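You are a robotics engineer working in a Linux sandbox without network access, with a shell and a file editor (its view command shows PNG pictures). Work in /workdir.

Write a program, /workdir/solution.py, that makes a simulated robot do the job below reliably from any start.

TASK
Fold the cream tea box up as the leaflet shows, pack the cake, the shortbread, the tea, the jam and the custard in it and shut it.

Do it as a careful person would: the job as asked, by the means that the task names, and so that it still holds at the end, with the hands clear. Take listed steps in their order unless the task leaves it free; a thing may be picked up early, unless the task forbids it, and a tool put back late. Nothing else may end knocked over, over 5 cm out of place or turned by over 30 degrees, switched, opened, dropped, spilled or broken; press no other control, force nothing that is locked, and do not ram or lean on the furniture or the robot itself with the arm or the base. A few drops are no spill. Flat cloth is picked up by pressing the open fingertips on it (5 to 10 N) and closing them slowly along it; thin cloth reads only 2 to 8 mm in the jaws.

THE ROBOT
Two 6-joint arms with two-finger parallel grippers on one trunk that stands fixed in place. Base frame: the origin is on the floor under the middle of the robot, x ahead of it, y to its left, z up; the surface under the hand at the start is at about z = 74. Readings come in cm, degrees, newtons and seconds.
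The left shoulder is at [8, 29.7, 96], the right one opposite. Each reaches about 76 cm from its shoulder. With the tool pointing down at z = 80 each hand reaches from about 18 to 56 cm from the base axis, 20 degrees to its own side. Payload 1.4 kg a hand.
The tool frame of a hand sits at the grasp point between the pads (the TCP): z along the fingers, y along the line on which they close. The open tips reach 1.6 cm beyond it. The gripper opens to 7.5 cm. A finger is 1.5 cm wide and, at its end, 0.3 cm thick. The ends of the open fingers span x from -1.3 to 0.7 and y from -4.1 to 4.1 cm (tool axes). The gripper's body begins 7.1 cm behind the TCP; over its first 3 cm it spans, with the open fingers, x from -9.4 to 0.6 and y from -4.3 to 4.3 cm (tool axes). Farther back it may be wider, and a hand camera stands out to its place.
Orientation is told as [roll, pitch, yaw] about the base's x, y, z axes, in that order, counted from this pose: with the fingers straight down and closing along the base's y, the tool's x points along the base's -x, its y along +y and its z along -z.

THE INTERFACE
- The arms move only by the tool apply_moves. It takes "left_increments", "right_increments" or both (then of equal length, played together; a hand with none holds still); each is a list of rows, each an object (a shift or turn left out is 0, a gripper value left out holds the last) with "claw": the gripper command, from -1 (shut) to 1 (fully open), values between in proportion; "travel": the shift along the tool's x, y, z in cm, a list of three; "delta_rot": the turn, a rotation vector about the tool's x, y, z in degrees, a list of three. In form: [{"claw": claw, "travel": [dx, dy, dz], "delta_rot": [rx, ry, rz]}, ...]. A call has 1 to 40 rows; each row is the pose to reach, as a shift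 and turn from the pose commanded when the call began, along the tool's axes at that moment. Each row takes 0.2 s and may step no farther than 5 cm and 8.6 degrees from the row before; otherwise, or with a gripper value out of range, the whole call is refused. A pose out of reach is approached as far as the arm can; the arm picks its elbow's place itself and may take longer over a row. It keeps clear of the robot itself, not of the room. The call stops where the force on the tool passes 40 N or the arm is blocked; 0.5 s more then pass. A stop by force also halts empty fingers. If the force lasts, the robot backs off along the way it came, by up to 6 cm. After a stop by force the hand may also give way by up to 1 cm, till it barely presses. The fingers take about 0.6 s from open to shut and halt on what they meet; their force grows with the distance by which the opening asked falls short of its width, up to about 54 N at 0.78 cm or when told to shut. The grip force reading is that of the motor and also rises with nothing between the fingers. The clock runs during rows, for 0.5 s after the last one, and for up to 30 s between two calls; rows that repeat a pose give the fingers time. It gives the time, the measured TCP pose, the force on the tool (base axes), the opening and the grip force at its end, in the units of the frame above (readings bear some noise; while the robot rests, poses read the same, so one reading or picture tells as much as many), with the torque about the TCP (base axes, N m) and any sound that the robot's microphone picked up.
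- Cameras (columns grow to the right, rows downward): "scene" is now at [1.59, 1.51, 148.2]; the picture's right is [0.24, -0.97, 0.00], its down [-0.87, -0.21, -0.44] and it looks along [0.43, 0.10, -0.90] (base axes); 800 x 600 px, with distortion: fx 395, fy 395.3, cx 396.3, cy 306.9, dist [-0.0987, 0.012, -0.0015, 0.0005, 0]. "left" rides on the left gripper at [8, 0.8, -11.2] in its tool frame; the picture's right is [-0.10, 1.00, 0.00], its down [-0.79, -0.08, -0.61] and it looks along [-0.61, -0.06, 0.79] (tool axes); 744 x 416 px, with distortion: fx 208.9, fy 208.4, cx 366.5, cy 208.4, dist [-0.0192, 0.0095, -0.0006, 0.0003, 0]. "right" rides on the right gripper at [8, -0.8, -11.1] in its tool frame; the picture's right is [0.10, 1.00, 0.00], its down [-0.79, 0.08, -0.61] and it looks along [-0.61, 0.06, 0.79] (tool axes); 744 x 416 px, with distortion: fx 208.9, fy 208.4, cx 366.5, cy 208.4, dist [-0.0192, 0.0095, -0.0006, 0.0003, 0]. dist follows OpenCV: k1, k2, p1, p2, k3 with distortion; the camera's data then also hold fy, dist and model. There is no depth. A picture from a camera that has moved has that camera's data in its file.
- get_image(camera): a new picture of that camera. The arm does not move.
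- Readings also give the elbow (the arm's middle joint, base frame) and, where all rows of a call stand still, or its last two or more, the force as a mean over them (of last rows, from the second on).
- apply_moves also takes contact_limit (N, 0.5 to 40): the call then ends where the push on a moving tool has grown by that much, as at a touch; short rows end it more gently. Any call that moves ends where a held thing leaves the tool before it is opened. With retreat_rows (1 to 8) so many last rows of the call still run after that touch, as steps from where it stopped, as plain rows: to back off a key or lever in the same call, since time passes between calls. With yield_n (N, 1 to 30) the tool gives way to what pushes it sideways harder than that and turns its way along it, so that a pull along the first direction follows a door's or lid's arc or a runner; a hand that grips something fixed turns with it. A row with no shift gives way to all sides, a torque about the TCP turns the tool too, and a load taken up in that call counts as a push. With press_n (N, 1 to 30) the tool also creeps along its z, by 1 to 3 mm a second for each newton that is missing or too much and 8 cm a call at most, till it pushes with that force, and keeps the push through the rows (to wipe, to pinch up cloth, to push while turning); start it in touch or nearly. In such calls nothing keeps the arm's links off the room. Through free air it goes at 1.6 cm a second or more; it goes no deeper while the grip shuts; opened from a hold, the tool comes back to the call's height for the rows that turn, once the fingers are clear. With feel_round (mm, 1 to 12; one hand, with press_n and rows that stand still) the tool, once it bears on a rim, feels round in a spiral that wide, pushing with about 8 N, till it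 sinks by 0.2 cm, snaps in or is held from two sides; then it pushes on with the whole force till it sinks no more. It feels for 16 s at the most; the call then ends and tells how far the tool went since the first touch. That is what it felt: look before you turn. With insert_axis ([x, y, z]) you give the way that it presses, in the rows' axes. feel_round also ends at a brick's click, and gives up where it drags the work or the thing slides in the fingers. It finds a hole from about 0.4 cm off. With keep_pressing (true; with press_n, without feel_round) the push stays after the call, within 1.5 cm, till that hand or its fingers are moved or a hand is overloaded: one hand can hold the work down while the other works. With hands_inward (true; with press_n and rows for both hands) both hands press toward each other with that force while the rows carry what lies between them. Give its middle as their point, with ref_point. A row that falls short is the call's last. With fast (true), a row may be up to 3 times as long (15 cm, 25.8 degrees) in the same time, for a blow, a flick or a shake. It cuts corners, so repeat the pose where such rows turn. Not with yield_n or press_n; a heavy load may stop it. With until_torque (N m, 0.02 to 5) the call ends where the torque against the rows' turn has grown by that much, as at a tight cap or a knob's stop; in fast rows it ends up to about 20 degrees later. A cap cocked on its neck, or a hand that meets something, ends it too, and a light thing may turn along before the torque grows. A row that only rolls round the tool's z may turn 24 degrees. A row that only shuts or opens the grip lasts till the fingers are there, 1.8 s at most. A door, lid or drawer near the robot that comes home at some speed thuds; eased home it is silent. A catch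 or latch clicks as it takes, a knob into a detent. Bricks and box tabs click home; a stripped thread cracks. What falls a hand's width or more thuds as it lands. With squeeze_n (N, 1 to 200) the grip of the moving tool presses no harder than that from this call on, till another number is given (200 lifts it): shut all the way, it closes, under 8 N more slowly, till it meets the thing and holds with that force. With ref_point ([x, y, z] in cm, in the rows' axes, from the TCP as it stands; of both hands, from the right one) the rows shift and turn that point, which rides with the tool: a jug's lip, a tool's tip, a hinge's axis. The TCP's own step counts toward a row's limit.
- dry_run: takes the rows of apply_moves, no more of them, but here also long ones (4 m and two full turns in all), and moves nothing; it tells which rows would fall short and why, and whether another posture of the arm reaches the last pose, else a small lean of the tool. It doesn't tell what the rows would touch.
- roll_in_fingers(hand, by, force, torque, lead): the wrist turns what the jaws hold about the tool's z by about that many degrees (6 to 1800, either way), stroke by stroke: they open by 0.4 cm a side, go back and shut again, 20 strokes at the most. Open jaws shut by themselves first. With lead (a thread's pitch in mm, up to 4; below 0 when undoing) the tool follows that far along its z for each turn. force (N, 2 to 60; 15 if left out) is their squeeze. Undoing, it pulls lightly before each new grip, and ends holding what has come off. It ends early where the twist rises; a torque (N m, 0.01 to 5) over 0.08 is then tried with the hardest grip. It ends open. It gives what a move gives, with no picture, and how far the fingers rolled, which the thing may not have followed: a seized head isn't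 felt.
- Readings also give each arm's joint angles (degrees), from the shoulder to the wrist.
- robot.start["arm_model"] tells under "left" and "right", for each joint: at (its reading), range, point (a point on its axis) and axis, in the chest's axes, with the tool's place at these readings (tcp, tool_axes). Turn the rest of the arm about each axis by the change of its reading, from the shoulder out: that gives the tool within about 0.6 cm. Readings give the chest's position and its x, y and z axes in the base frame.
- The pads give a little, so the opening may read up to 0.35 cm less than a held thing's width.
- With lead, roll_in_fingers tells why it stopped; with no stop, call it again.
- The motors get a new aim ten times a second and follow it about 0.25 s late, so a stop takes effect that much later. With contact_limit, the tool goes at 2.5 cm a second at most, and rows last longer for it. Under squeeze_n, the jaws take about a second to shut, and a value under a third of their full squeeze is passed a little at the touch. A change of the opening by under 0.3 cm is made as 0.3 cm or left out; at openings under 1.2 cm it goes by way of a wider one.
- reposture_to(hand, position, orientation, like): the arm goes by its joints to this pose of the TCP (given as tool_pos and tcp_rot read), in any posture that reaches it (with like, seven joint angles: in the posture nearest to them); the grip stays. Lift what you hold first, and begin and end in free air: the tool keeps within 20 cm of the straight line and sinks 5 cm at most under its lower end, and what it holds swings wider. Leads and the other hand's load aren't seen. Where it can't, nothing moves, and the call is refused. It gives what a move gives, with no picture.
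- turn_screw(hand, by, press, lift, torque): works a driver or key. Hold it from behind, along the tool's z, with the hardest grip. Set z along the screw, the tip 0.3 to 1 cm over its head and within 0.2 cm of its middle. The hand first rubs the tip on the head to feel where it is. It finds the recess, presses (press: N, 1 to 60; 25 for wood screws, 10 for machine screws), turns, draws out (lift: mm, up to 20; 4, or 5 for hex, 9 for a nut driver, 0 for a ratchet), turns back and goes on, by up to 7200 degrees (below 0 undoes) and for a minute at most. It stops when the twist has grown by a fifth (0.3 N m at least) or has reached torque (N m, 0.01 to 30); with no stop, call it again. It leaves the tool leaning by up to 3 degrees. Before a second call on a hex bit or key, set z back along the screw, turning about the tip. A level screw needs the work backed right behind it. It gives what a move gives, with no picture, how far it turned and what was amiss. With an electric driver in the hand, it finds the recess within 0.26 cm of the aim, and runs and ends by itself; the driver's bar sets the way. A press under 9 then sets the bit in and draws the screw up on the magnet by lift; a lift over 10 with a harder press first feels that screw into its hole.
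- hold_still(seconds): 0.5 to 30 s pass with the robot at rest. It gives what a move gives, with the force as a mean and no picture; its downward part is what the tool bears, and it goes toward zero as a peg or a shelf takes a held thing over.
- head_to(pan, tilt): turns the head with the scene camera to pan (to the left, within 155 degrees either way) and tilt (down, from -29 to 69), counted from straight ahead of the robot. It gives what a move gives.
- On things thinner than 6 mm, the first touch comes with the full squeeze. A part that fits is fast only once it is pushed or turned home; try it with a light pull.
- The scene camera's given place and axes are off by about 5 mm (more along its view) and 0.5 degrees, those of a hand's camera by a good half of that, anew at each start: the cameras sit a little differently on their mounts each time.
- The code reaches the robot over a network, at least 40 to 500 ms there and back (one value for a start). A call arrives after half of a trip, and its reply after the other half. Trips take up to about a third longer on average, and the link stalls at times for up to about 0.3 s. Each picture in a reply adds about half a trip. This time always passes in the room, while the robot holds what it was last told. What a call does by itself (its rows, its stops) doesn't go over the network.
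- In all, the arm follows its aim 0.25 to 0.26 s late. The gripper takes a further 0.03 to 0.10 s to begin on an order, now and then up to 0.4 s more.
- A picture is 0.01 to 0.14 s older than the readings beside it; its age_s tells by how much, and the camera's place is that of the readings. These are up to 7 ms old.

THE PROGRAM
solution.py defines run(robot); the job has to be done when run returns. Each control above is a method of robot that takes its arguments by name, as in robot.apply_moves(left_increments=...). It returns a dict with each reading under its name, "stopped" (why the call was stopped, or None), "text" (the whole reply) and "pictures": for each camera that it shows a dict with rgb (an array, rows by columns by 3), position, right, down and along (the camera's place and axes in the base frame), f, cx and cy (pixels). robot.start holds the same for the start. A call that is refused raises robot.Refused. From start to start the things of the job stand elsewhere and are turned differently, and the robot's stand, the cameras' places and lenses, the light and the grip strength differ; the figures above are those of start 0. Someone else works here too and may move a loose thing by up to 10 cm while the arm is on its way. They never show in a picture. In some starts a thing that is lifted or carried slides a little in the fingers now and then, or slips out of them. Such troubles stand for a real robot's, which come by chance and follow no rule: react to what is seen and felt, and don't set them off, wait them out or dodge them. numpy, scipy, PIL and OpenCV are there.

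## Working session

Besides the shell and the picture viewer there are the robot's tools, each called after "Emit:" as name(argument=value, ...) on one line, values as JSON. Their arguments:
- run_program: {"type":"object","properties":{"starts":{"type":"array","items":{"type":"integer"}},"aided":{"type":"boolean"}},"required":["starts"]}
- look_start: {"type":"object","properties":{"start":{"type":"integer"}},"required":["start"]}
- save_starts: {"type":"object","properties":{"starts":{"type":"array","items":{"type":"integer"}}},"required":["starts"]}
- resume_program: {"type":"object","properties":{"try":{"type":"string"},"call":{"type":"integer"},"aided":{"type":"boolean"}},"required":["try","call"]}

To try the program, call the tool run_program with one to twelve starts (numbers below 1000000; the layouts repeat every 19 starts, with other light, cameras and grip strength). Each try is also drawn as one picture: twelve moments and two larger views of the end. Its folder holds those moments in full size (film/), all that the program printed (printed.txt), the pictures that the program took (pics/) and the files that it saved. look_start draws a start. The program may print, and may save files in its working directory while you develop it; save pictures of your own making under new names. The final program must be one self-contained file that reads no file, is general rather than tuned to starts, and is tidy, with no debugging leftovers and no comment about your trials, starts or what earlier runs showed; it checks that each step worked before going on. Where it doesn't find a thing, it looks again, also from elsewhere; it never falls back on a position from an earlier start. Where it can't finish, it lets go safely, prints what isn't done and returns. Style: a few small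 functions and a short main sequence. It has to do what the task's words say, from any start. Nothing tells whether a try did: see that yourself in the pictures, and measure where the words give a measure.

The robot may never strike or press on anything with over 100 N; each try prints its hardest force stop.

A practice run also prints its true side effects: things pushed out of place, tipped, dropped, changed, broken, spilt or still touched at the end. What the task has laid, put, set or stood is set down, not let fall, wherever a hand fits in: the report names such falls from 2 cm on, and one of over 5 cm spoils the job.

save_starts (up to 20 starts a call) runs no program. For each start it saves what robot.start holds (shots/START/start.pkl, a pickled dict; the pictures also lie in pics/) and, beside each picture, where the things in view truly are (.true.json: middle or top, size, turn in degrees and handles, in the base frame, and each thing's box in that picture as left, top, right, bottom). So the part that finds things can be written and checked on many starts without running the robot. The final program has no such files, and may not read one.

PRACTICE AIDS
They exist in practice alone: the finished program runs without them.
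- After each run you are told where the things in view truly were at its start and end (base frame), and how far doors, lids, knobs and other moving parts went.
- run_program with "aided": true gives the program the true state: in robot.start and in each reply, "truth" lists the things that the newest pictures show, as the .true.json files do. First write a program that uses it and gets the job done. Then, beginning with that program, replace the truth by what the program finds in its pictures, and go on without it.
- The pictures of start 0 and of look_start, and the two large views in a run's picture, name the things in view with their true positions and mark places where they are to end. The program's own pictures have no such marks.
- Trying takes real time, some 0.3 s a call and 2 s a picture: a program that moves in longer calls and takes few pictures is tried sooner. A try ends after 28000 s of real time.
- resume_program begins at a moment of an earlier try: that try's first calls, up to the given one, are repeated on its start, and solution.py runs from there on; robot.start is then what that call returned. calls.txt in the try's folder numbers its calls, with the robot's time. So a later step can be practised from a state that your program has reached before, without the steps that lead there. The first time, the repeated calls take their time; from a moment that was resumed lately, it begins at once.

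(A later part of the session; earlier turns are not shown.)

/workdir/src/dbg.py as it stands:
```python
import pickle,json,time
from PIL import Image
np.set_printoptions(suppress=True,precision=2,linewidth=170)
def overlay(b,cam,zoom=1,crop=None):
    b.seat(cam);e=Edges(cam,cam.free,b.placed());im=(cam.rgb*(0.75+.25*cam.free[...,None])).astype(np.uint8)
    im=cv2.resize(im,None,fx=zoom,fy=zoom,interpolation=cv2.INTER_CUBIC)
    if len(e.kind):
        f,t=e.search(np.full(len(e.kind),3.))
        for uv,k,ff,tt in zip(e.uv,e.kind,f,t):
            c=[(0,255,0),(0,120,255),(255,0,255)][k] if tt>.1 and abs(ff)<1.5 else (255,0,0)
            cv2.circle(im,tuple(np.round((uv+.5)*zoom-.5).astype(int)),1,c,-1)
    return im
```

View /workdir/v/a.png

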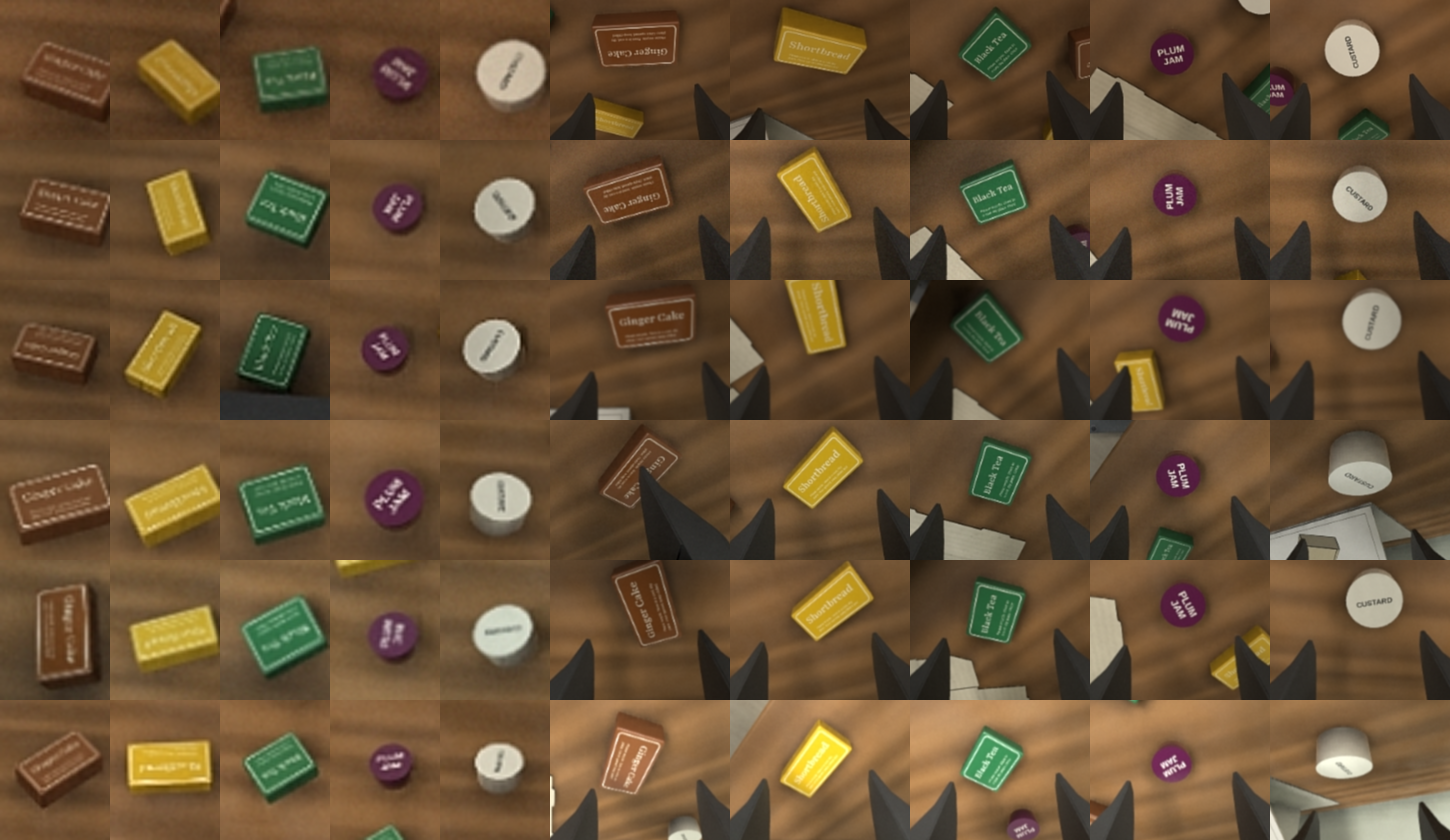

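```bash
cd /workdir; ls; wc -l src/*.py; cat build.py; cat src/a_geo.py
```

```text
an1.py
an2.py
an3.py
an4.py
an5.py
an6.py
build.py
col.py
dv.py
ex
fake.py
flat.py
geo0.py
kin.py
lib0.py
lib1.py
lib2.py
lib3.py
m.py
ov.py
pics
pr.sh
runs
sheet.py
shots
solution.py
src
start0
t1.py
t10.py
t11.py
t2.py
t3.py
t4.py
t5.py
t6.py
t7.py
t8.py
t9.py
tips0.py
track.log
v
  203 src/a_geo.py
  318 src/b_see.py
  191 src/c_move.py
   44 src/d_prep.py
   12 src/dbg.py
   97 src/dev.py
  201 src/e_fold.py
  143 src/f_pack.py
 1209 total
"""build.py EXPERIMENT [RUN MARK]: writes solution.py (and m.py)"""
import sys,glob,base64,zlib,pickle
core=''.join(open(f).read() for f in sorted(glob.glob('src/[a-z]_*.py')))
dev=open('src/dev.py').read()
open('m.py','w').write(core+dev+open('src/dbg.py').read())
if len(sys.argv)>1:
    out=core+dev
    if len(sys.argv)>2:
        d=glob.glob(f'runs/{int(sys.argv[2]):03d}_*')[0];data=open(f'{d}/mark_{sys.argv[3]}.pkl','rb').read()
        out+=f"SAVED={base64.b64encode(zlib.compress(data))!r}\n";print('resume',d,'call',pickle.loads(data)[1])
    open('solution.py','w').write(out+open(f'ex/{sys.argv[1]}.py').read())
"""Folds the cream tea box, packs it and shuts it.

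Lengths are in cm. The box's own frame has its origin on the table under the middle of the
floor panel, with X toward the box's left side, Y toward its front wall and Z up.
"""
import itertools
from typing import NamedTuple

import cv2
import numpy as np
from scipy.spatial.transform import Rotation

TABLE = 74.0
CARD = 0.3
X_AXIS, Y_AXIS, Z_AXIS = np.eye(3)


class GiveUp(Exception):
    """A step can't be done."""


# ---------------------------------------------------------------- geometry

def unit(v):
    v = np.asarray(v, float)
    return v / np.linalg.norm(v, axis=-1, keepdims=True)


def turn(rotvec):
    """The rotation matrix of a rotation vector in radians."""
    angle = np.sqrt(rotvec[0] ** 2 + rotvec[1] ** 2 + rotvec[2] ** 2)
    if angle < 1e-9:
        return np.eye(3)
    x, y, z = np.asarray(rotvec) / angle
    k = np.array([[0, -z, y], [z, 0, -x], [-y, x, 0]])
    return np.eye(3) + np.sin(angle) * k + (1 - np.cos(angle)) * k @ k


def spin(axis, degrees):
    return turn(np.asarray(axis, float) * np.radians(degrees))


def rotvec_of(matrix):
    return Rotation.from_matrix(matrix).as_rotvec()


def frame(z, x):
    """Tool axes with the fingers along z and the camera's side as near to x as can be."""
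    z = unit(z)
    x = unit(x - z * np.dot(x, z))
    return np.c_[x, np.cross(z, x), z]


def tool_axes(roll_pitch_yaw):
    return Rotation.from_euler('xyz', roll_pitch_yaw, degrees=True).as_matrix() @ np.diag([-1., 1, -1])


class Chain:
    """One arm's kinematics."""
    JOINTS = [0, 1, 3, 4, 5, 6]

    def __init__(self, start, side):
        model, chest = start['arm_model'][side], np.round(start['chest position'], 1)
        self.home = np.radians(model['at'])[self.JOINTS]
        self.low, self.high = np.radians(model['range'])[self.JOINTS].T
        self.points = np.array(model['point'])[self.JOINTS] + chest
        self.axes = unit(np.array(model['axis'])[self.JOINTS])
        self.tcp = np.array(model['tcp']) + chest
        self.tool = Rotation.from_matrix(np.array(model['tool_axes']).T).as_matrix()

    def forward(self, q):
        """The TCP, the tool's axes, and a point on and the axis of each joint."""
        rot, shift, points, axes = np.eye(3), np.zeros(3), [], []
        for point, axis, angle in zip(self.points, self.axes, q - self.home):
            points.append(rot @ point + shift)
            axes.append(rot @ axis)
            rot = rot @ turn(axis * angle)
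            shift = points[-1] - rot @ point
        return rot @ self.tcp + shift, rot @ self.tool, np.array(points), np.array(axes)

    def guess(self, pos, rot):
        """Joint angles from which to seek a pose."""
        out = pos - rot @ [4.4, 0, 18] - self.points[0]
        q = np.r_[np.arctan2(out[1], out[0]) * self.axes[0, 2], np.radians([30, 70, 80, 90, 0])]
        _, tool, _, axes = self.forward(q)
        q[5] = np.arctan2(np.cross(tool[:, 0], rot[:, 0]) @ axes[5], tool[:, 0] @ rot[:, 0])
        return q

    def inverse(self, pos, rot, q, error):
        """The joint angles near q for a pose of the TCP, and by how much they miss it."""
        for _ in range(40):
            tcp, tool, points, axes = self.forward(q)
            miss = np.r_[pos - tcp, 20 * rotvec_of(rot @ tool.T)]
            if np.abs(miss).max() < 0.005:
                break
            jac = np.c_[np.cross(axes, tcp - points), 20 * axes].T
            step = np.linalg.solve(jac.T @ jac + 0.05 * np.eye(6), jac.T @ miss)
            q = np.clip(q + step * min(1, 0.4 / np.abs(step).max()), self.low + error, self.high + error)
        return q, np.abs(miss).max()


def block(xs, ys, zs):
    return np.array([(x, y, z) for x in xs for y in ys for z in zs], float)


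def hand_shape(opening):
    """The corners of the hand's convex parts, in tool axes."""
    parts = []
    for sign in (1, -1):
        blade = np.vstack([block((-0.6, 0.6), (0, 0.3), [1.6]), block((-3.4, 0.6), (0, 1.4), [-1.6]),
                           block((-5.6, 0.6), (0, 2.6), [-3.8]), block((-5.6, 0.6), (0, 3.0), [-5.5])])
        root = np.vstack([block((-9.4, 0.6), (0, 3.6), (-7.1, -5.4)), block([-5.6], (0, 2.6), [-3.8])])
        parts += [(part + [0, opening / 2, 0]) * [1, sign, 1] for part in (blade, root)]
    return parts + [block((-9.4, 0.6), (-4.3, 4.3), (-10.1, -7.1)), block((-7.6, -1.4), (-3, 3), (-20, -10.1)),
                    block((-1.4, 10), (-2.2, 2.2), (-14.2, -10.6))]


# ---------------------------------------------------------------- the blank

def both_halves(half):
    return half + [(-x, y) for x, y in half[::-1]]


def blank_panels():
    """For each panel: its parent, a point on its crease, the way out from there, its outline."""
    panels = {
        'floor': (None, (0, 0), (0, 0), both_halves([(9.65, -8.15), (9.65, 8.15)])),
        'front': ('floor', (0, 8.15), (0, 1), both_halves([(9.65, 8.15), (9.7, 13.46)])),
        'top': ('front', (0, 13.46), (0, 1), both_halves([(9.4, 13.46), (9.4, 14.13)])),
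        'inner': ('top', (0, 14.13), (0, 1), both_halves(
            [(9.35, 14.13), (9.1, 19.1), (6.9, 19.1), (6.8, 19.4), (3.6, 19.4), (3.5, 19.1)])),
        'back': ('floor', (0, -8.15), (0, -1), both_halves([(9.6, -8.15), (9.6, -13.46)])),
        'lid': ('back', (0, -13.46), (0, -1), both_halves([(9.2, -13.46), (9.2, -28.76)])),
        'flap': ('lid', (0, -28.76), (0, -1), both_halves([(8.75, -28.76), (7.55, -33.25)]))}
    side = [(9.65, -7.82), (14.97, -7.82), (14.97, 7.82), (9.65, 7.82)]
    ear = [(9.95, 7.82), (14.8, 7.82), (14.8, 11.9), (13.75, 13.65), (9.95, 13.65)]
    wing = [(9.2, -14.1), (10.2, -14.4), (11.2, -15.2), (12.4, -16.7), (13.7, -19.1), (13.7, -26.4), (9.2, -28.1)]
    for s, name in ((1, 'left'), (-1, 'right')):
        panels[name + ' side'] = ('floor', (s * 9.65, 0), (s, 0), np.array(side) * [s, 1])
        panels[name + ' front ear'] = (name + ' side', (0, 7.82), (0, 1), np.array(ear) * [s, 1])
        panels[name + ' back ear'] = (name + ' side', (0, -7.82), (0, -1), np.array(ear) * [s, -1])
        panels[name + ' wing'] = ('lid', (s * 9.2, 0), (s, 0), np.array(wing) * [s, 1])
    return panels


class Blank:
    """The card as hinged panels, with the edges and lines that a camera can see on it."""
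    PANELS = blank_panels()
    NAMES = list(PANELS)
    SCALE, CORNER = 20, np.array([-18, -36])

    def __init__(self):
        self.labels = np.full((58 * self.SCALE, 36 * self.SCALE), -1, np.int16)
        self.moved_by = np.eye(len(self.NAMES), dtype=bool)
        edges = []
        lines = [(0, (s * 3.7, 7.45), (s * 7.0, 7.45)) for s in (1, -1)]
        for i, (parent, point, out, outline) in enumerate(self.PANELS.values()):
            outline = np.array(outline, float)
            cv2.fillPoly(self.labels, [np.int32((outline - self.CORNER) * self.SCALE)], i)
            edges += [(i, a, b) for a, b in zip(outline, np.roll(outline, -1, 0))]
            if parent:
                self.moved_by[i] |= self.moved_by[self.NAMES.index(parent)]
                if self.NAMES[i] not in ('top', 'inner'):
                    lines.append((i, *outline[np.abs((outline - point) @ out) < 0.01]))
        samples = [(i, is_line, *point, *unit(np.subtract(b, a)))
                   for is_line, group in enumerate((edges, lines)) for i, a, b in group
                   for point in self.along(np.array(a), np.array(b))]
        samples = np.array(samples)
        self.panel, self.is_line = samples[:, 0].astype(int), samples[:, 1] > 0
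        self.point, self.tangent = (np.c_[samples[:, k:k + 2], np.zeros(len(samples))] for k in (2, 4))

    @staticmethod
    def along(a, b):
        count = int(np.linalg.norm(b - a) / 0.7)
        return [a + (b - a) * (k + 0.5) / count for k in range(count)]

    def place(self, pose, angles):
        """Each panel's rotation and shift from the flat drawing, and its crease's point and axis."""
        rots, shifts = [turn(Z_AXIS * pose[2])], [np.array([pose[0], pose[1], TABLE + CARD / 2])]
        pivots, axes = [shifts[0]], [Z_AXIS]
        for (parent, point, out, _), angle in zip(list(self.PANELS.values())[1:], angles):
            k, point, axis = self.NAMES.index(parent), np.array([*point, 0]), np.array([out[1], -out[0], 0])
            pivots.append(rots[k] @ point + shifts[k])
            axes.append(rots[k] @ axis)
            rots.append(rots[k] @ turn(axis * angle))
            shifts.append(pivots[-1] - rots[-1] @ point)
        return np.array(rots), np.array(shifts), np.array(pivots), np.array(axes)

    def label_at(self, flat):
        cells = np.clip((flat - self.CORNER) * self.SCALE, 0, np.array(self.labels.shape[::-1]) - 1).astype(int)
        return self.labels[cells[..., 1], cells[..., 0]]

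    def cast(self, rots, shifts, eye, rays):
        """The first panel on each ray (-1 for none), and how far away it is."""
        starts = np.einsum('pji,pj->pi', rots, eye - shifts)[:, None]
        rays = rays @ rots
        far = -starts[..., 2] / np.where(np.abs(rays[..., 2]) < 1e-6, 1e-6, rays[..., 2])
        labels = self.label_at(starts[..., :2] + rays[..., :2] * far[..., None])
        far[(labels != np.arange(len(rots))[:, None]) | (far < 0)] = np.inf
        return np.where(np.isfinite(far.min(0)), far.argmin(0), -1), far.min(0)


BLANK = Blank()
```

```bash
cd /workdir; cat src/b_see.py
```

```text
# ---------------------------------------------------------------- cameras

class Camera:
    """A picture with its camera's lens and place."""

    def __init__(self, picture):
        self.rgb = picture['rgb']
        self.smooth = cv2.GaussianBlur(self.rgb.astype(np.float32), (0, 0), 0.6) + 4
        self.lens = np.array([[picture['f'], 0, picture['cx']], [0, picture['fy'], picture['cy']], [0, 0, 1]])
        self.dist = np.array(picture['dist'], float)
        self.eye = np.array(picture['position'], float)
        self.rot = Rotation.from_matrix(np.c_[picture['right'], picture['down'], picture['along']]).as_matrix()

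    def project(self, points):
        """Pixels of points; those far outside the view get -1000."""
        local = (points - self.eye) @ self.rot
        x, y = (local[..., k] / np.maximum(local[..., 2], 0.01) for k in (0, 1))
        (k1, k2, p1, p2, _), r2 = self.dist, x * x + y * y
        gain = 1 + k1 * r2 + k2 * r2 * r2
        uv = np.stack([x * gain + 2 * p1 * x * y + p2 * (r2 + 2 * x * x),
                       y * gain + 2 * p2 * x * y + p1 * (r2 + 2 * y * y)], -1)
        uv = uv * np.diag(self.lens)[:2] + self.lens[:2, 2]
        return np.where((r2 < 1.5 * (self.lens[0, 2] ** 2 + self.lens[1, 2] ** 2) / self.lens[0, 0] ** 2)[..., None],
                        uv, -1000)

    def rays(self, uv):
        flat = cv2.undistortPoints(np.asarray(uv, float).reshape(-1, 1, 2), self.lens, self.dist)[:, 0]
        return unit(np.c_[flat, np.ones(len(flat))]) @ self.rot.T

    def sample(self, image, uv, outside=0):
        uv = uv.astype(np.float32)
        return cv2.remap(image, uv[..., 0], uv[..., 1], cv2.INTER_LINEAR, borderValue=(outside,) * 3)

    def outline(self, corners):
        """The convex hull in the picture of the part of a convex body that is in view."""
        middle = corners.mean(0)
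        points = np.vstack([corners + (other - corners) * k for other in (middle, corners[::-1]) for k in (0, .25, .5)])
        uv = self.project(points)
        uv = uv[uv[:, 0] > -999]
        return cv2.convexHull(np.int32(uv)) if len(uv) > 2 else None


def window_mean(values, low, high):
    """Along axis 1, for each index, the mean of the values from low to high after it."""
    sums = np.cumsum(values, 1)
    index = np.arange(values.shape[1])
    last = values.shape[1] - 1
    return (sums[:, np.clip(index + high, 0, last)] - sums[:, np.clip(index + low - 1, 0, last)]) / (high - low + 1)


class Edges:
    """The box's edges as one camera should see them, and where they are found in its picture."""
    OUTLINE, FOLD, LINE = range(3)

    def __init__(self, camera, free, placed):
        self.camera, self.free = camera, free
        rots, shifts = placed[:2]
        rot = rots[BLANK.panel]
        points = np.einsum('nij,nj->ni', rot, BLANK.point) + shifts[BLANK.panel]
        tangent, normal = np.einsum('nij,nj->ni', rot, BLANK.tangent), rot[:, :, 2]
        sight, distance = unit(points - camera.eye), np.linalg.norm(points - camera.eye, axis=1)
        across = unit(np.cross(sight, tangent))
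        aside = across * (3 * distance / camera.lens[0, 0] + 0.1)[:, None]
        (left, left_far), (right, right_far), (_, far) = (
            BLANK.cast(rots, shifts, camera.eye, unit(points + k * aside - camera.eye)) for k in (-1, 1, 0))
        flip = (right == BLANK.panel) & (left != BLANK.panel) | (left < 0)
        across[flip] *= -1
        inside, outside = np.where(flip, right, left), np.where(flip, left, right)
        bend = np.abs((rots[inside, :, 2] * rots[outside, :, 2]).sum(1))
        facing = -(sight * normal).sum(1)
        self.kind = np.where(BLANK.is_line, self.LINE, np.where(outside < 0, self.OUTLINE, self.FOLD))
        good = np.choose(self.kind, [inside >= 0, bend < 0.85, (outside >= 0) & (bend > 0.97) & (facing > 0.3)])
        good &= (far > distance - 0.5) & (np.minimum(left_far, right_far) > distance - 2.5)
        face = np.choose(self.kind, [np.sign((across * normal).sum(1)), np.sign(facing), np.sign(facing)])
        points = points + normal * face[:, None] * CARD / 2
        uv = camera.project(points)
        along = camera.project(points + 0.01 * tangent) - uv
        good &= (camera.sample(free, uv[None])[0] > 0.99) & (np.linalg.norm(along, axis=1) > 0.01)
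        self.kind, self.panel, self.points, self.uv = self.kind[good], BLANK.panel[good], points[good], uv[good]
        self.along = along[good] * 100
        self.normal = unit(self.along[:, ::-1] * [1, -1])
        slopes = np.stack([((camera.project(self.points + 0.01 * axis) - self.uv) * self.normal).sum(1) * 100
                           for axis in np.eye(3)], 1)
        sign = np.sign((slopes * across[good]).sum(1))[:, None]
        self.normal, self.slopes = self.normal * sign, slopes * sign
        self.scale = np.linalg.norm(np.cross(self.slopes, normal[good]), axis=1)

    def scores(self, reach):
        """Offsets across each edge in pixels, and how well the picture shows that edge there."""
        offsets = np.arange(-reach - 7, reach + 7.1, 0.5)
        uv = self.uv[:, None] + offsets[None, :, None] * self.normal[:, None]
        colour = sum(self.camera.sample(self.camera.smooth, uv + k * self.along[:, None], 1)
                     for k in (-0.2, 0, 0.2)) / 3
        free = self.camera.sample(self.free, uv)
        light, tint = colour[..., 2], np.log(colour[..., 0] / colour[..., 2])
        before, after = window_mean(light, -4, -1), window_mean(light, 1, 4)
        step = (before - after) / np.maximum(window_mean(light, -8, 8), 5)
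        wood = window_mean(tint, 2, 6) - window_mean(tint, -6, -2)
        outline = step * np.clip(wood / 0.2, 0.15, 1) / 0.25
        valleys = []
        for half in (2, 4):
            core = np.maximum(window_mean(light, -half // 2, half // 2), 5)
            sides = np.stack([window_mean(light, -3 * half, -2 * half), window_mean(light, 2 * half, 3 * half)])
            valleys.append((0.7 * sides.min(0) + 0.3 * sides.max(0)) / core - 1)
        line = np.where(self.scale[:, None] > 9, valleys[1], valleys[0]) / 0.03
        score = np.choose(self.kind[:, None], [outline, np.abs(step) / 0.08, line])
        score[window_mean(free, -6, 6) < 0.99] = 0
        return offsets[14:-14], score[:, 14:-14]

    def search(self, reach):
        """For each edge its offset in pixels, found within its own reach, and the trust in that."""
        offsets, score = self.scores(int(reach.max()) + 1)
        peak = (score >= np.roll(score, 1, 1)) & (score >= np.roll(score, -1, 1))
        peak &= np.abs(offsets) <= reach[:, None]
        merit = peak * np.minimum(score, 3 + 0.05 * score) * np.exp(-(offsets / reach[:, None]) ** 2)
        rows, best = np.arange(len(score)), np.clip(merit.argmax(1), 1, len(offsets) - 2)
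        low, mid, high = (score[rows, best + k] for k in (-1, 0, 1))
        found = offsets[best] + 0.25 * np.clip((high - low) / np.maximum(2 * mid - low - high, 1e-6), -1, 1)
        trust = np.clip(mid - 0.6, 0, 1) * peak[rows, best] * np.choose(self.kind, [1, 0.25, 0.4])
        return found, trust * ((self.kind == self.OUTLINE) | (reach < 12))


# ---------------------------------------------------------------- what is known of the scene

class Belief:
    """A Kalman filter over the box's place, its creases, the cameras' mounts and the joints' errors."""
    POSE, ANGLES, HEAD = slice(0, 3), slice(3, 17), slice(17, 23)
    MOUNT = {'left': slice(23, 29), 'right': slice(29, 35)}
    OFFSET = {'left': slice(35, 41), 'right': slice(41, 47)}
    PLAY = {'left': slice(47, 53), 'right': slice(53, 59)}
    PLAY_SPREAD = np.radians([0.15, 0.15, 0.2, 0.4, 0.4, 0.4])

    def __init__(self, start):
        self.chains = {side: Chain(start, side) for side in ('left', 'right')}
        self.x = np.zeros(59)
        spread = np.r_[20, 20, 1, [0.003] * 14, 0.5, 0.5, 0.8, [0.009] * 3, [0.3, 0.3, 0.5, .005, .005, .005] * 2,
                       np.radians([1.2, 1.2, 1.5, 2.5, 2.5, 2] * 2), self.PLAY_SPREAD, self.PLAY_SPREAD]
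        self.cov = np.diag(spread ** 2)
        self.readings, self.joints = start, {}
        self.note(start)

    def note(self, reply):
        """Takes in new readings. What was known of a joint's play fades as that joint turns."""
        self.readings = reply
        for side in self.chains:
            q = np.radians(reply[side + '_joint angles'])[Chain.JOINTS]
            keep = np.exp(-np.linalg.norm(q - self.joints.get(side, q)) / 0.6)
            part, self.joints[side] = self.PLAY[side], q
            self.x[part] *= keep
            self.cov[part] *= keep
            self.cov[:, part] *= keep
            self.cov[part, part] += np.diag(self.PLAY_SPREAD ** 2 * (1 - keep ** 2))

    def loosen(self, index, spread):
        index = np.arange(len(self.x))[index]
        self.cov[index, index] += np.square(spread)

    def joint_error(self, side):
        return self.x[self.OFFSET[side]] + self.x[self.PLAY[side]]

    def arm(self, side):
        return self.chains[side].forward(self.joints[side] + self.joint_error(side))

    def placed(self):
        return BLANK.place(self.x[self.POSE], self.x[self.ANGLES])

    def box(self):
        """The box frame's origin and axes."""
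        return np.array([self.x[0], self.x[1], TABLE]), turn(Z_AXIS * self.x[2])

    def angle(self, name):
        return np.degrees(self.x[2 + BLANK.NAMES.index(name)])

    def expect(self, name, degrees, spread):
        k = 2 + BLANK.NAMES.index(name)
        self.x[k], self.cov[k], self.cov[:, k] = np.radians(degrees), 0, 0
        self.cov[k, k] = np.radians(spread) ** 2

    def view(self, name, picture):
        """The camera of a picture, put where it is believed to be, with a mask of what the arms leave free."""
        camera = Camera(picture)
        camera.name, camera.told = name, (camera.eye, camera.rot)
        if name != 'scene':
            tcp, tool = np.array(self.readings[name + '_tool_pos']), tool_axes(self.readings[name + '_tcp_rot'])
            camera.told = tool.T @ (camera.eye - tcp), tool.T @ camera.rot
        self.seat(camera)
        covered = np.zeros(camera.rgb.shape[:2], np.uint8)
        for side in self.chains:
            tcp, tool, joints, _ = self.arm(side)
            parts = [part @ tool.T + tcp for part in hand_shape(self.readings[side + '_opening'])]
            if side == name:
                parts.pop()
            else:
                ball = 4.6 * unit(block(*[(-1, 1)] * 3))
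                ball = np.vstack([ball, 4.6 * np.eye(3), -4.6 * np.eye(3)]) * 1.2
                parts += [np.vstack([joints[a] + ball, joints[b] + ball]) for a, b in ((1, 2), (2, 3), (3, 4), (4, 5))]
            for hull in map(camera.outline, parts):
                if hull is not None:
                    cv2.fillConvexPoly(covered, hull, 1)
        camera.free = 1 - cv2.dilate(covered, np.ones((5, 5), np.uint8)).astype(np.float32)
        return camera

    def seat(self, camera):
        eye, rot = camera.told
        mount = self.x[self.HEAD if camera.name == 'scene' else self.MOUNT[camera.name]]
        camera.eye, camera.rot = eye + rot @ mount[:3], rot @ turn(mount[3:])
        if camera.name != 'scene':
            tcp, tool = self.arm(camera.name)[:2]
            camera.eye, camera.rot = tcp + tool @ camera.eye, tool @ camera.rot

    def camera_jacobian(self, camera, points, slopes):
        """How fixed points' places in the picture (along the slopes) change with the state."""
        jac = np.zeros((len(points), len(self.x)))
        mount = self.HEAD if camera.name == 'scene' else self.MOUNT[camera.name]
        jac[:, mount] = -np.c_[slopes @ camera.rot, np.cross(points - camera.eye, slopes) @ camera.rot]
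        if camera.name != 'scene':
            _, _, joints, axes = self.arm(camera.name)
            about = -(np.cross(points[:, None] - joints, slopes[:, None]) * axes).sum(2)
            jac[:, self.OFFSET[camera.name]] = jac[:, self.PLAY[camera.name]] = about
        return jac

    def edge_jacobian(self, edges, placed):
        jac = self.camera_jacobian(edges.camera, edges.points, edges.slopes)
        about = (np.cross(edges.points[:, None] - placed[2], edges.slopes[:, None]) * placed[3]).sum(2)
        jac[:, :2], jac[:, 2:17] = edges.slopes[:, :2], about * BLANK.moved_by[edges.panel]
        return jac

    def fit(self, cameras):
        """Fits the state to pictures. Returns the share of the box's outline that was found."""
        prior, information, cov = self.x.copy(), np.linalg.inv(self.cov), self.cov
        for shrink in (1, 0.8, 0.5, 0.3, 0.15, 0.07, 0):
            placed, rows = self.placed(), []
            for camera in cameras:
                self.seat(camera)
                edges = Edges(camera, camera.free, placed)
                if len(edges.kind):
                    jac = self.edge_jacobian(edges, placed)
                    reach = 3 + shrink * np.minimum(2.5 * np.sqrt(((jac @ self.cov) * jac).sum(1)), 40)
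                    rows.append((jac, reach, *edges.search(reach), edges.kind))
            if not rows:
                return 0
            jac, reach, found, trust, kind = (np.concatenate(part) for part in zip(*rows))
            step = np.zeros(len(prior))
            for width in (2, 1, 0.5, 0.3, 0.2, 0.2):
                weight = trust / (1 + ((found - jac @ step) / (width * reach + 0.3)) ** 2) ** 2 / 1.2 ** 2
                cov = np.linalg.inv(information + jac.T @ (jac * weight[:, None]))
                step = cov @ (jac.T @ (weight * found) - information @ (self.x - prior))
            self.x += step
        self.cov = (cov + cov.T) / 2
        for camera in cameras:
            self.seat(camera)
        hit = (trust > 0.3) & (np.abs(found - jac @ step) < 1.5)
        return hit[kind == Edges.OUTLINE].mean() if (kind == Edges.OUTLINE).any() else 0

    def fit_fingertips(self, camera):
        """Fits a hand camera's mount to where it sees its own open fingertips against the card."""
        tcp, tool = self.arm(camera.name)[:2]
        for sign in (1, -1):
            self.seat(camera)
            point = tcp + tool @ (FINGERTIP_MARK * [1, sign, 1])
            uv = camera.project(point)
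            seen = fingertip_pixel(camera, uv)
            if seen is None:
                continue
            slopes = np.stack([camera.project(point + 0.01 * axis) - uv for axis in np.eye(3)], 1) * 100
            jac = self.camera_jacobian(camera, np.array([point, point]), slopes)
            jac[:, self.OFFSET[camera.name]] = jac[:, self.PLAY[camera.name]] = 0
            gain = self.cov @ jac.T @ np.linalg.inv(jac @ self.cov @ jac.T + 0.6 ** 2 * np.eye(2))
            self.x += gain @ (seen - uv)
            self.cov = self.cov - gain @ jac @ self.cov


FINGERTIP_MARK = np.array([0.45, 3.93, 1.35])


def fingertip_pixel(camera, near):
    """The middle of the last 20 square pixels of a dark fingertip, if it stands against an even, light ground."""
    u, v = np.round(near).astype(int)
    patch = camera.smooth[v - 18:v + 19, u - 20:u + 21, 1]
    dark, ground = np.percentile(patch, 3), np.median(patch[:20])
    if np.percentile(patch[:6], 5) < max(2 * dark, 0.8 * ground):
        return None
    cover = np.clip(((ground - patch) / (ground - dark) - 0.3) / 0.4, 0, 1)
    blobs = cv2.connectedComponents((cover > 0).astype(np.uint8))[1]
    cover *= blobs == blobs[-1, patch[-1].argmin()]
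    area = cover.sum(1)
    cover *= np.clip((20 - np.cumsum(area) + area) / np.maximum(area, 1e-6), 0, 1)[:, None]
    rows, columns = np.mgrid[v - 18:v + 19, u - 20:u + 21]
    return np.array([(cover * columns).sum(), (cover * rows).sum()]) / cover.sum()


def table_map(camera, image, cell, height=TABLE + CARD):
    """A picture redrawn from above: rows run along the base's x from 0, columns along its y from -70."""
    x, y = np.mgrid[0:90:cell, -70:70:cell]
    return camera.sample(image, camera.project(np.stack([x, y, np.full(x.shape, height)], -1)))


def find_blank(camera):
    """The flat blank's place and turn, and how well it matches (up to 1)."""
    cell = 0.5
    colour, free = table_map(camera, camera.smooth, cell) + 1, table_map(camera, camera.free, cell)
    tint, light = np.log(colour[..., 0] / colour[..., 2]), np.log(colour[..., 2])
    brown = np.percentile(tint[free > 0.5], 88)
    dark = np.median(light[(tint > brown - 0.15) & (free > 0.5)])
    wood, card = tint > brown - 0.3, (tint < brown - 0.4) & (light > dark + 0.6)
    evidence = np.pad((card * 1.0 - wood) * free, 72).astype(np.float32)
    offsets, best = np.stack(np.mgrid[-72:73, -72:73], -1) * cell, (0, None)
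    for degrees in range(-180, 180, 3):
        shape = (BLANK.label_at(offsets @ spin(Z_AXIS, degrees)[:2, :2]) >= 0).astype(np.uint8)
        rim, core = (op(shape, np.ones((7, 7), np.uint8)) for op in (cv2.dilate, cv2.erode))
        pattern = (2.0 * shape - rim - 0.8 * core).astype(np.float32)
        match = cv2.matchTemplate(evidence, pattern, cv2.TM_CCORR) / np.abs(pattern).sum()
        row, column = np.unravel_index(match.argmax(), match.shape)
        if match.max() > best[0]:
            best = match.max(), np.array([row * cell, column * cell - 70, np.radians(degrees)])
    return best[::-1]
```

```bash
cd /workdir; cat src/c_move.py src/d_prep.py
```

```text
# ---------------------------------------------------------------- motion

OPEN, TIP, DOWN = 7.5, np.array([0, 0, 1.6]), -Z_AXIS


class Way(NamedTuple):
    """A waypoint: the tool's point `on` is to be at `point`, and to push with `force` there."""
    point: np.ndarray
    axes: np.ndarray
    opening: float = 0
    on: np.ndarray = TIP
    force: np.ndarray = np.zeros(3)

    def tcp(self):
        return self.point - self.axes @ self.on

    def shifted(self, shift):
        return self._replace(point=self.point + shift)

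    def pressing(self, newtons):
        return self._replace(force=-newtons * Z_AXIS)


class Hand:
    """Turns waypoints into rows, allowing for the joints' errors, friction and softness."""
    STIFFNESS = np.array([8000, 8000, 8000, 1800, 1600, 1600])
    FRICTION = np.radians([0.28, 1.05, 0.75, 0.7, 0.65, 0.62])

    def __init__(self, belief, side):
        self.belief, self.side, self.chain = belief, side, belief.chains[side]
        self.opening, self.sag, self.trim = OPEN, np.zeros(6), np.zeros(6)
        self.restart()

    def restart(self):
        """Goes on from the measured pose, which the robot now takes as the commanded one."""
        self.sent = self.reading('tool_pos'), tool_axes(self.reading('tcp_rot'))
        self.aim = self.command = self.belief.joints[self.side]
        self.drag, self.torque = np.zeros(6), np.zeros(6)

    def reading(self, name):
        return np.array(self.belief.readings[f'{self.side}_{name}'])

    def where(self, on=TIP):
        tcp, tool = self.belief.arm(self.side)[:2]
        return tcp + tool @ on

    def outward(self, point):
        return unit((point - self.chain.points[0]) * [1, 1, 0])

    def aimed(self):
        """The waypoint at which the hand is meant to be now."""
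        tcp, tool = self.chain.forward(self.aim + self.belief.joint_error(self.side))[:2]
        return Way(tcp + tool @ TIP, tool, self.opening)

    def solve(self, way, near=None):
        """The joint readings for a waypoint, or None where it is out of reach."""
        error = self.belief.joint_error(self.side)
        seed = self.chain.guess(way.tcp(), way.axes) if near is None else near + error
        q, miss = self.chain.inverse(way.tcp(), way.axes, seed, error)
        return q - error if miss < 0.3 else None

    def leaned(self, way):
        """A waypoint with the fingers leaning away from the shoulder by as much as the arm's reach demands."""
        out = self.outward(way.point)
        for lean in np.arange(0, 56, 2):
            leaning = way._replace(axes=spin(np.cross(DOWN, out), lean) @ way.axes)
            if self.solve(leaning.shifted(1.5 * out)) is not None:
                return leaning
        raise GiveUp(f'the {self.side} hand cannot reach {way.point.round()}')

    def step(self, q, torque, opening, pace):
        """Rows that take the arm to the joint readings q, loaded with a torque."""
        self.drag = np.clip(self.drag + (q - self.aim) / 0.003, -1, 1)
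        command = q + self.sag + self.trim + self.drag * self.FRICTION + torque / self.STIFFNESS
        command = np.clip(command, self.chain.low, self.chain.high)
        for count in itertools.count(1):
            shares = np.linspace(0, 1, count + 1)
            poses = [self.chain.forward(self.command + k * (command - self.command))[:2] for k in shares]
            if all(np.linalg.norm(b[0] - a[0]) < pace and np.trace(a[1].T @ b[1]) > 1 + 2 * np.cos(0.14)
                   for a, b in zip(poses, poses[1:])):
                break
        rows = [(*pose, self.opening + k * (opening - self.opening)) for pose, k in zip(poses[1:], shares[1:])]
        self.aim, self.command, self.torque, self.opening = q, command, torque, opening
        return rows

    def rows(self, ways, pace=2.5):
        """Rows along straight lines through waypoints, each of about `pace` cm at the most."""
        rows = []
        for way in map(self.leaned, ways):
            now, torque = self.aimed(), self.torque
            start, swing = now.tcp() + now.axes @ way.on, rotvec_of(now.axes.T @ way.axes)
            count = int(max(np.linalg.norm(way.point - start) / pace, np.linalg.norm(swing) / 0.1,
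                            abs(way.opening - now.opening) / 1.5)) + 1
            for k in np.arange(1, count + 1) / count:
                between = way._replace(point=start + k * (way.point - start), axes=now.axes @ turn(swing * k))
                q = self.solve(between, self.aim)
                if q is None:
                    raise GiveUp(f'the {self.side} hand cannot reach {way.point.round()}')
                joints, axes = self.chain.forward(q + self.belief.joint_error(self.side))[2:]
                load = (np.cross(between.point - joints, way.force) * axes).sum(1)
                rows += self.step(q, torque + k * (load - torque), now.opening + k * (way.opening - now.opening), 4.5)
        return rows

    def raised(self, way, height):
        """A waypoint lifted to a height over the table, and drawn in as far as the reach demands."""
        high = way.pressing(0).shifted(Z_AXIS * max(0, TABLE + height - way.point[2]))
        for pull in range(20):
            if self.solve(high.shifted((1.5 - pull) * self.outward(way.point))) is not None:
                return high.shifted(-pull * self.outward(way.point))
        raise GiveUp(f'the {self.side} hand cannot reach {way.point.round()}')

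    def travel(self, way, height):
        """Rows that rise to a height, swing across and come down to a waypoint."""
        self.trim, way = np.zeros(6), self.leaned(way)
        rows = self.rows([self.raised(self.aimed(), height)], 3.5)
        return rows + self.step(self.solve(self.raised(way, height)), np.zeros(6), way.opening, 4.5) + self.rows([way])

    def correct(self):
        """Lets the next rows take out what the hand is off its aim. Returns by how many cm it is off."""
        off, joints = np.linalg.norm(self.aimed().point - self.where()), self.belief.joints[self.side]
        error = self.aim - joints
        self.trim = np.clip(self.trim + error * np.where(error * self.drag > 0, 0.9, 0.4), -0.03, 0.03)
        self.aim = joints
        return off

    def increments(self, rows):
        pos, rot = self.sent
        return [{'claw': float(np.clip(2 * opening / OPEN - 1, -1, 1)), 'travel': (rot.T @ (p - pos)).tolist(),
                 'delta_rot': np.degrees(rotvec_of(rot.T @ r)).tolist()} for p, r, opening in rows]


class Rig:
    """The robot with both hands and all that is known of the scene."""

    def __init__(self, robot):
        self.robot, self.belief = robot, Belief(robot.start)
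        self.left, self.right = Hand(self.belief, 'left'), Hand(self.belief, 'right')

    def play(self, plans, **options):
        """Plays each hand's rows together. False if the robot stopped early."""
        length = max(map(len, plans.values()))
        plans = {hand: rows + rows[-1:] * (length - len(rows)) for hand, rows in plans.items()}
        for first in range(0, length, 40):
            part = {hand: rows[first:first + 40] for hand, rows in plans.items()}
            reply = self.robot.apply_moves(**{hand.side + '_increments': hand.increments(rows)
                                              for hand, rows in part.items()}, **options)
            self.belief.note(reply)
            for hand, rows in part.items():
                hand.sent = rows[-1][:2]
            if reply['stopped'] or 'out of reach' in reply['text']:
                self.left.restart()
                self.right.restart()
                return False
        return True

    def move(self, hand, ways, pace=2.5, rest=0, **options):
        rows = hand.rows(ways, pace)
        return self.play({hand: rows + rows[-1:] * rest}, **options)

    def go(self, hand, way, height=9):
        """Travels through free air, and learns there how far the joints sag."""
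        self.play({hand: hand.travel(way, height)})
        hand.sag += 0.25 * np.clip(hand.aim - self.belief.joints[hand.side], -0.02, 0.02)

    def settle(self, hand, way, within=0.25):
        """Brings the hand to a waypoint nearby, correcting until it is there."""
        for _ in range(4):
            if np.linalg.norm(way.point - hand.where(way.on)) < within:
                break
            hand.correct()
            self.move(hand, [way], 1)

    def trace(self, hand, ways, each=2, pace=1.5):
        """Follows waypoints closely, correcting after every few."""
        for first in range(0, len(ways), each):
            hand.correct()
            self.move(hand, ways[first:first + each], pace)

    def wait(self, seconds):
        for left in np.arange(seconds, 0.4, -30):
            self.belief.note(self.robot.hold_still(seconds=float(min(left, 30))))

    def picture(self, name):
        return self.belief.view(name, self.robot.get_image(camera=name)['pictures'][name])

    def spot(self, x, y, z=0):
        """A point given in the box's frame."""
        origin, axes = self.belief.box()
        return origin + axes @ [x, y, z]


# ---------------------------------------------------------------- getting ready

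PARK = {'left': Way(np.array([25, 45, 98]), frame(DOWN, -X_AXIS), OPEN),
        'right': Way(np.array([22, -48, 98]), frame(DOWN, -X_AXIS), OPEN)}


def resync(rig, hand):
    """Gives a hand in free air a pose outright, so that the rows count from a pose that is known."""
    position, orientation = hand.reading('tool_pos') + Z_AXIS, hand.reading('tcp_rot')
    rig.belief.note(rig.robot.reposture_to(hand=hand.side, position=position.tolist(), orientation=orientation.tolist()))
    hand.restart()
    hand.sent = position, tool_axes(orientation)


def park(rig, *hands):
    rig.play({hand: hand.travel(PARK[hand.side], 18) for hand in hands})


def leaning(hand, point, camera=None, opening=0):
    """A waypoint with the fingers as nearly upright as the arm's reach allows, and the camera toward a given side."""
    return hand.leaned(Way(point, frame(DOWN, -hand.outward(point) if camera is None else camera), opening))


def find_box(rig):
    """Parks the arms and finds the blank with the head camera."""
    for hand in (rig.left, rig.right):
        resync(rig, hand)
    park(rig, rig.left, rig.right)
    camera = rig.picture('scene')
    pose, match = find_blank(camera)
    rig.belief.x[Belief.POSE] = pose
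    rig.belief.cov[Belief.POSE, Belief.POSE] = np.diag([1.2, 1.2, 0.04]) ** 2
    print('scene', match, rig.belief.fit([camera]))


def calibrate(rig, hand, views):
    """Learns an arm's errors from its camera's pictures of the flat blank."""
    for x, y, z, heading in views:
        point = rig.spot(x, y, z)
        rig.go(hand, leaning(hand, point, spin(Z_AXIS, heading) @ -hand.outward(point), OPEN), z)
        camera = rig.picture(hand.side)
        print('view', rig.belief.fit([camera]), np.degrees(rig.belief.joint_error(hand.side)), rig.belief.x[:3])
```

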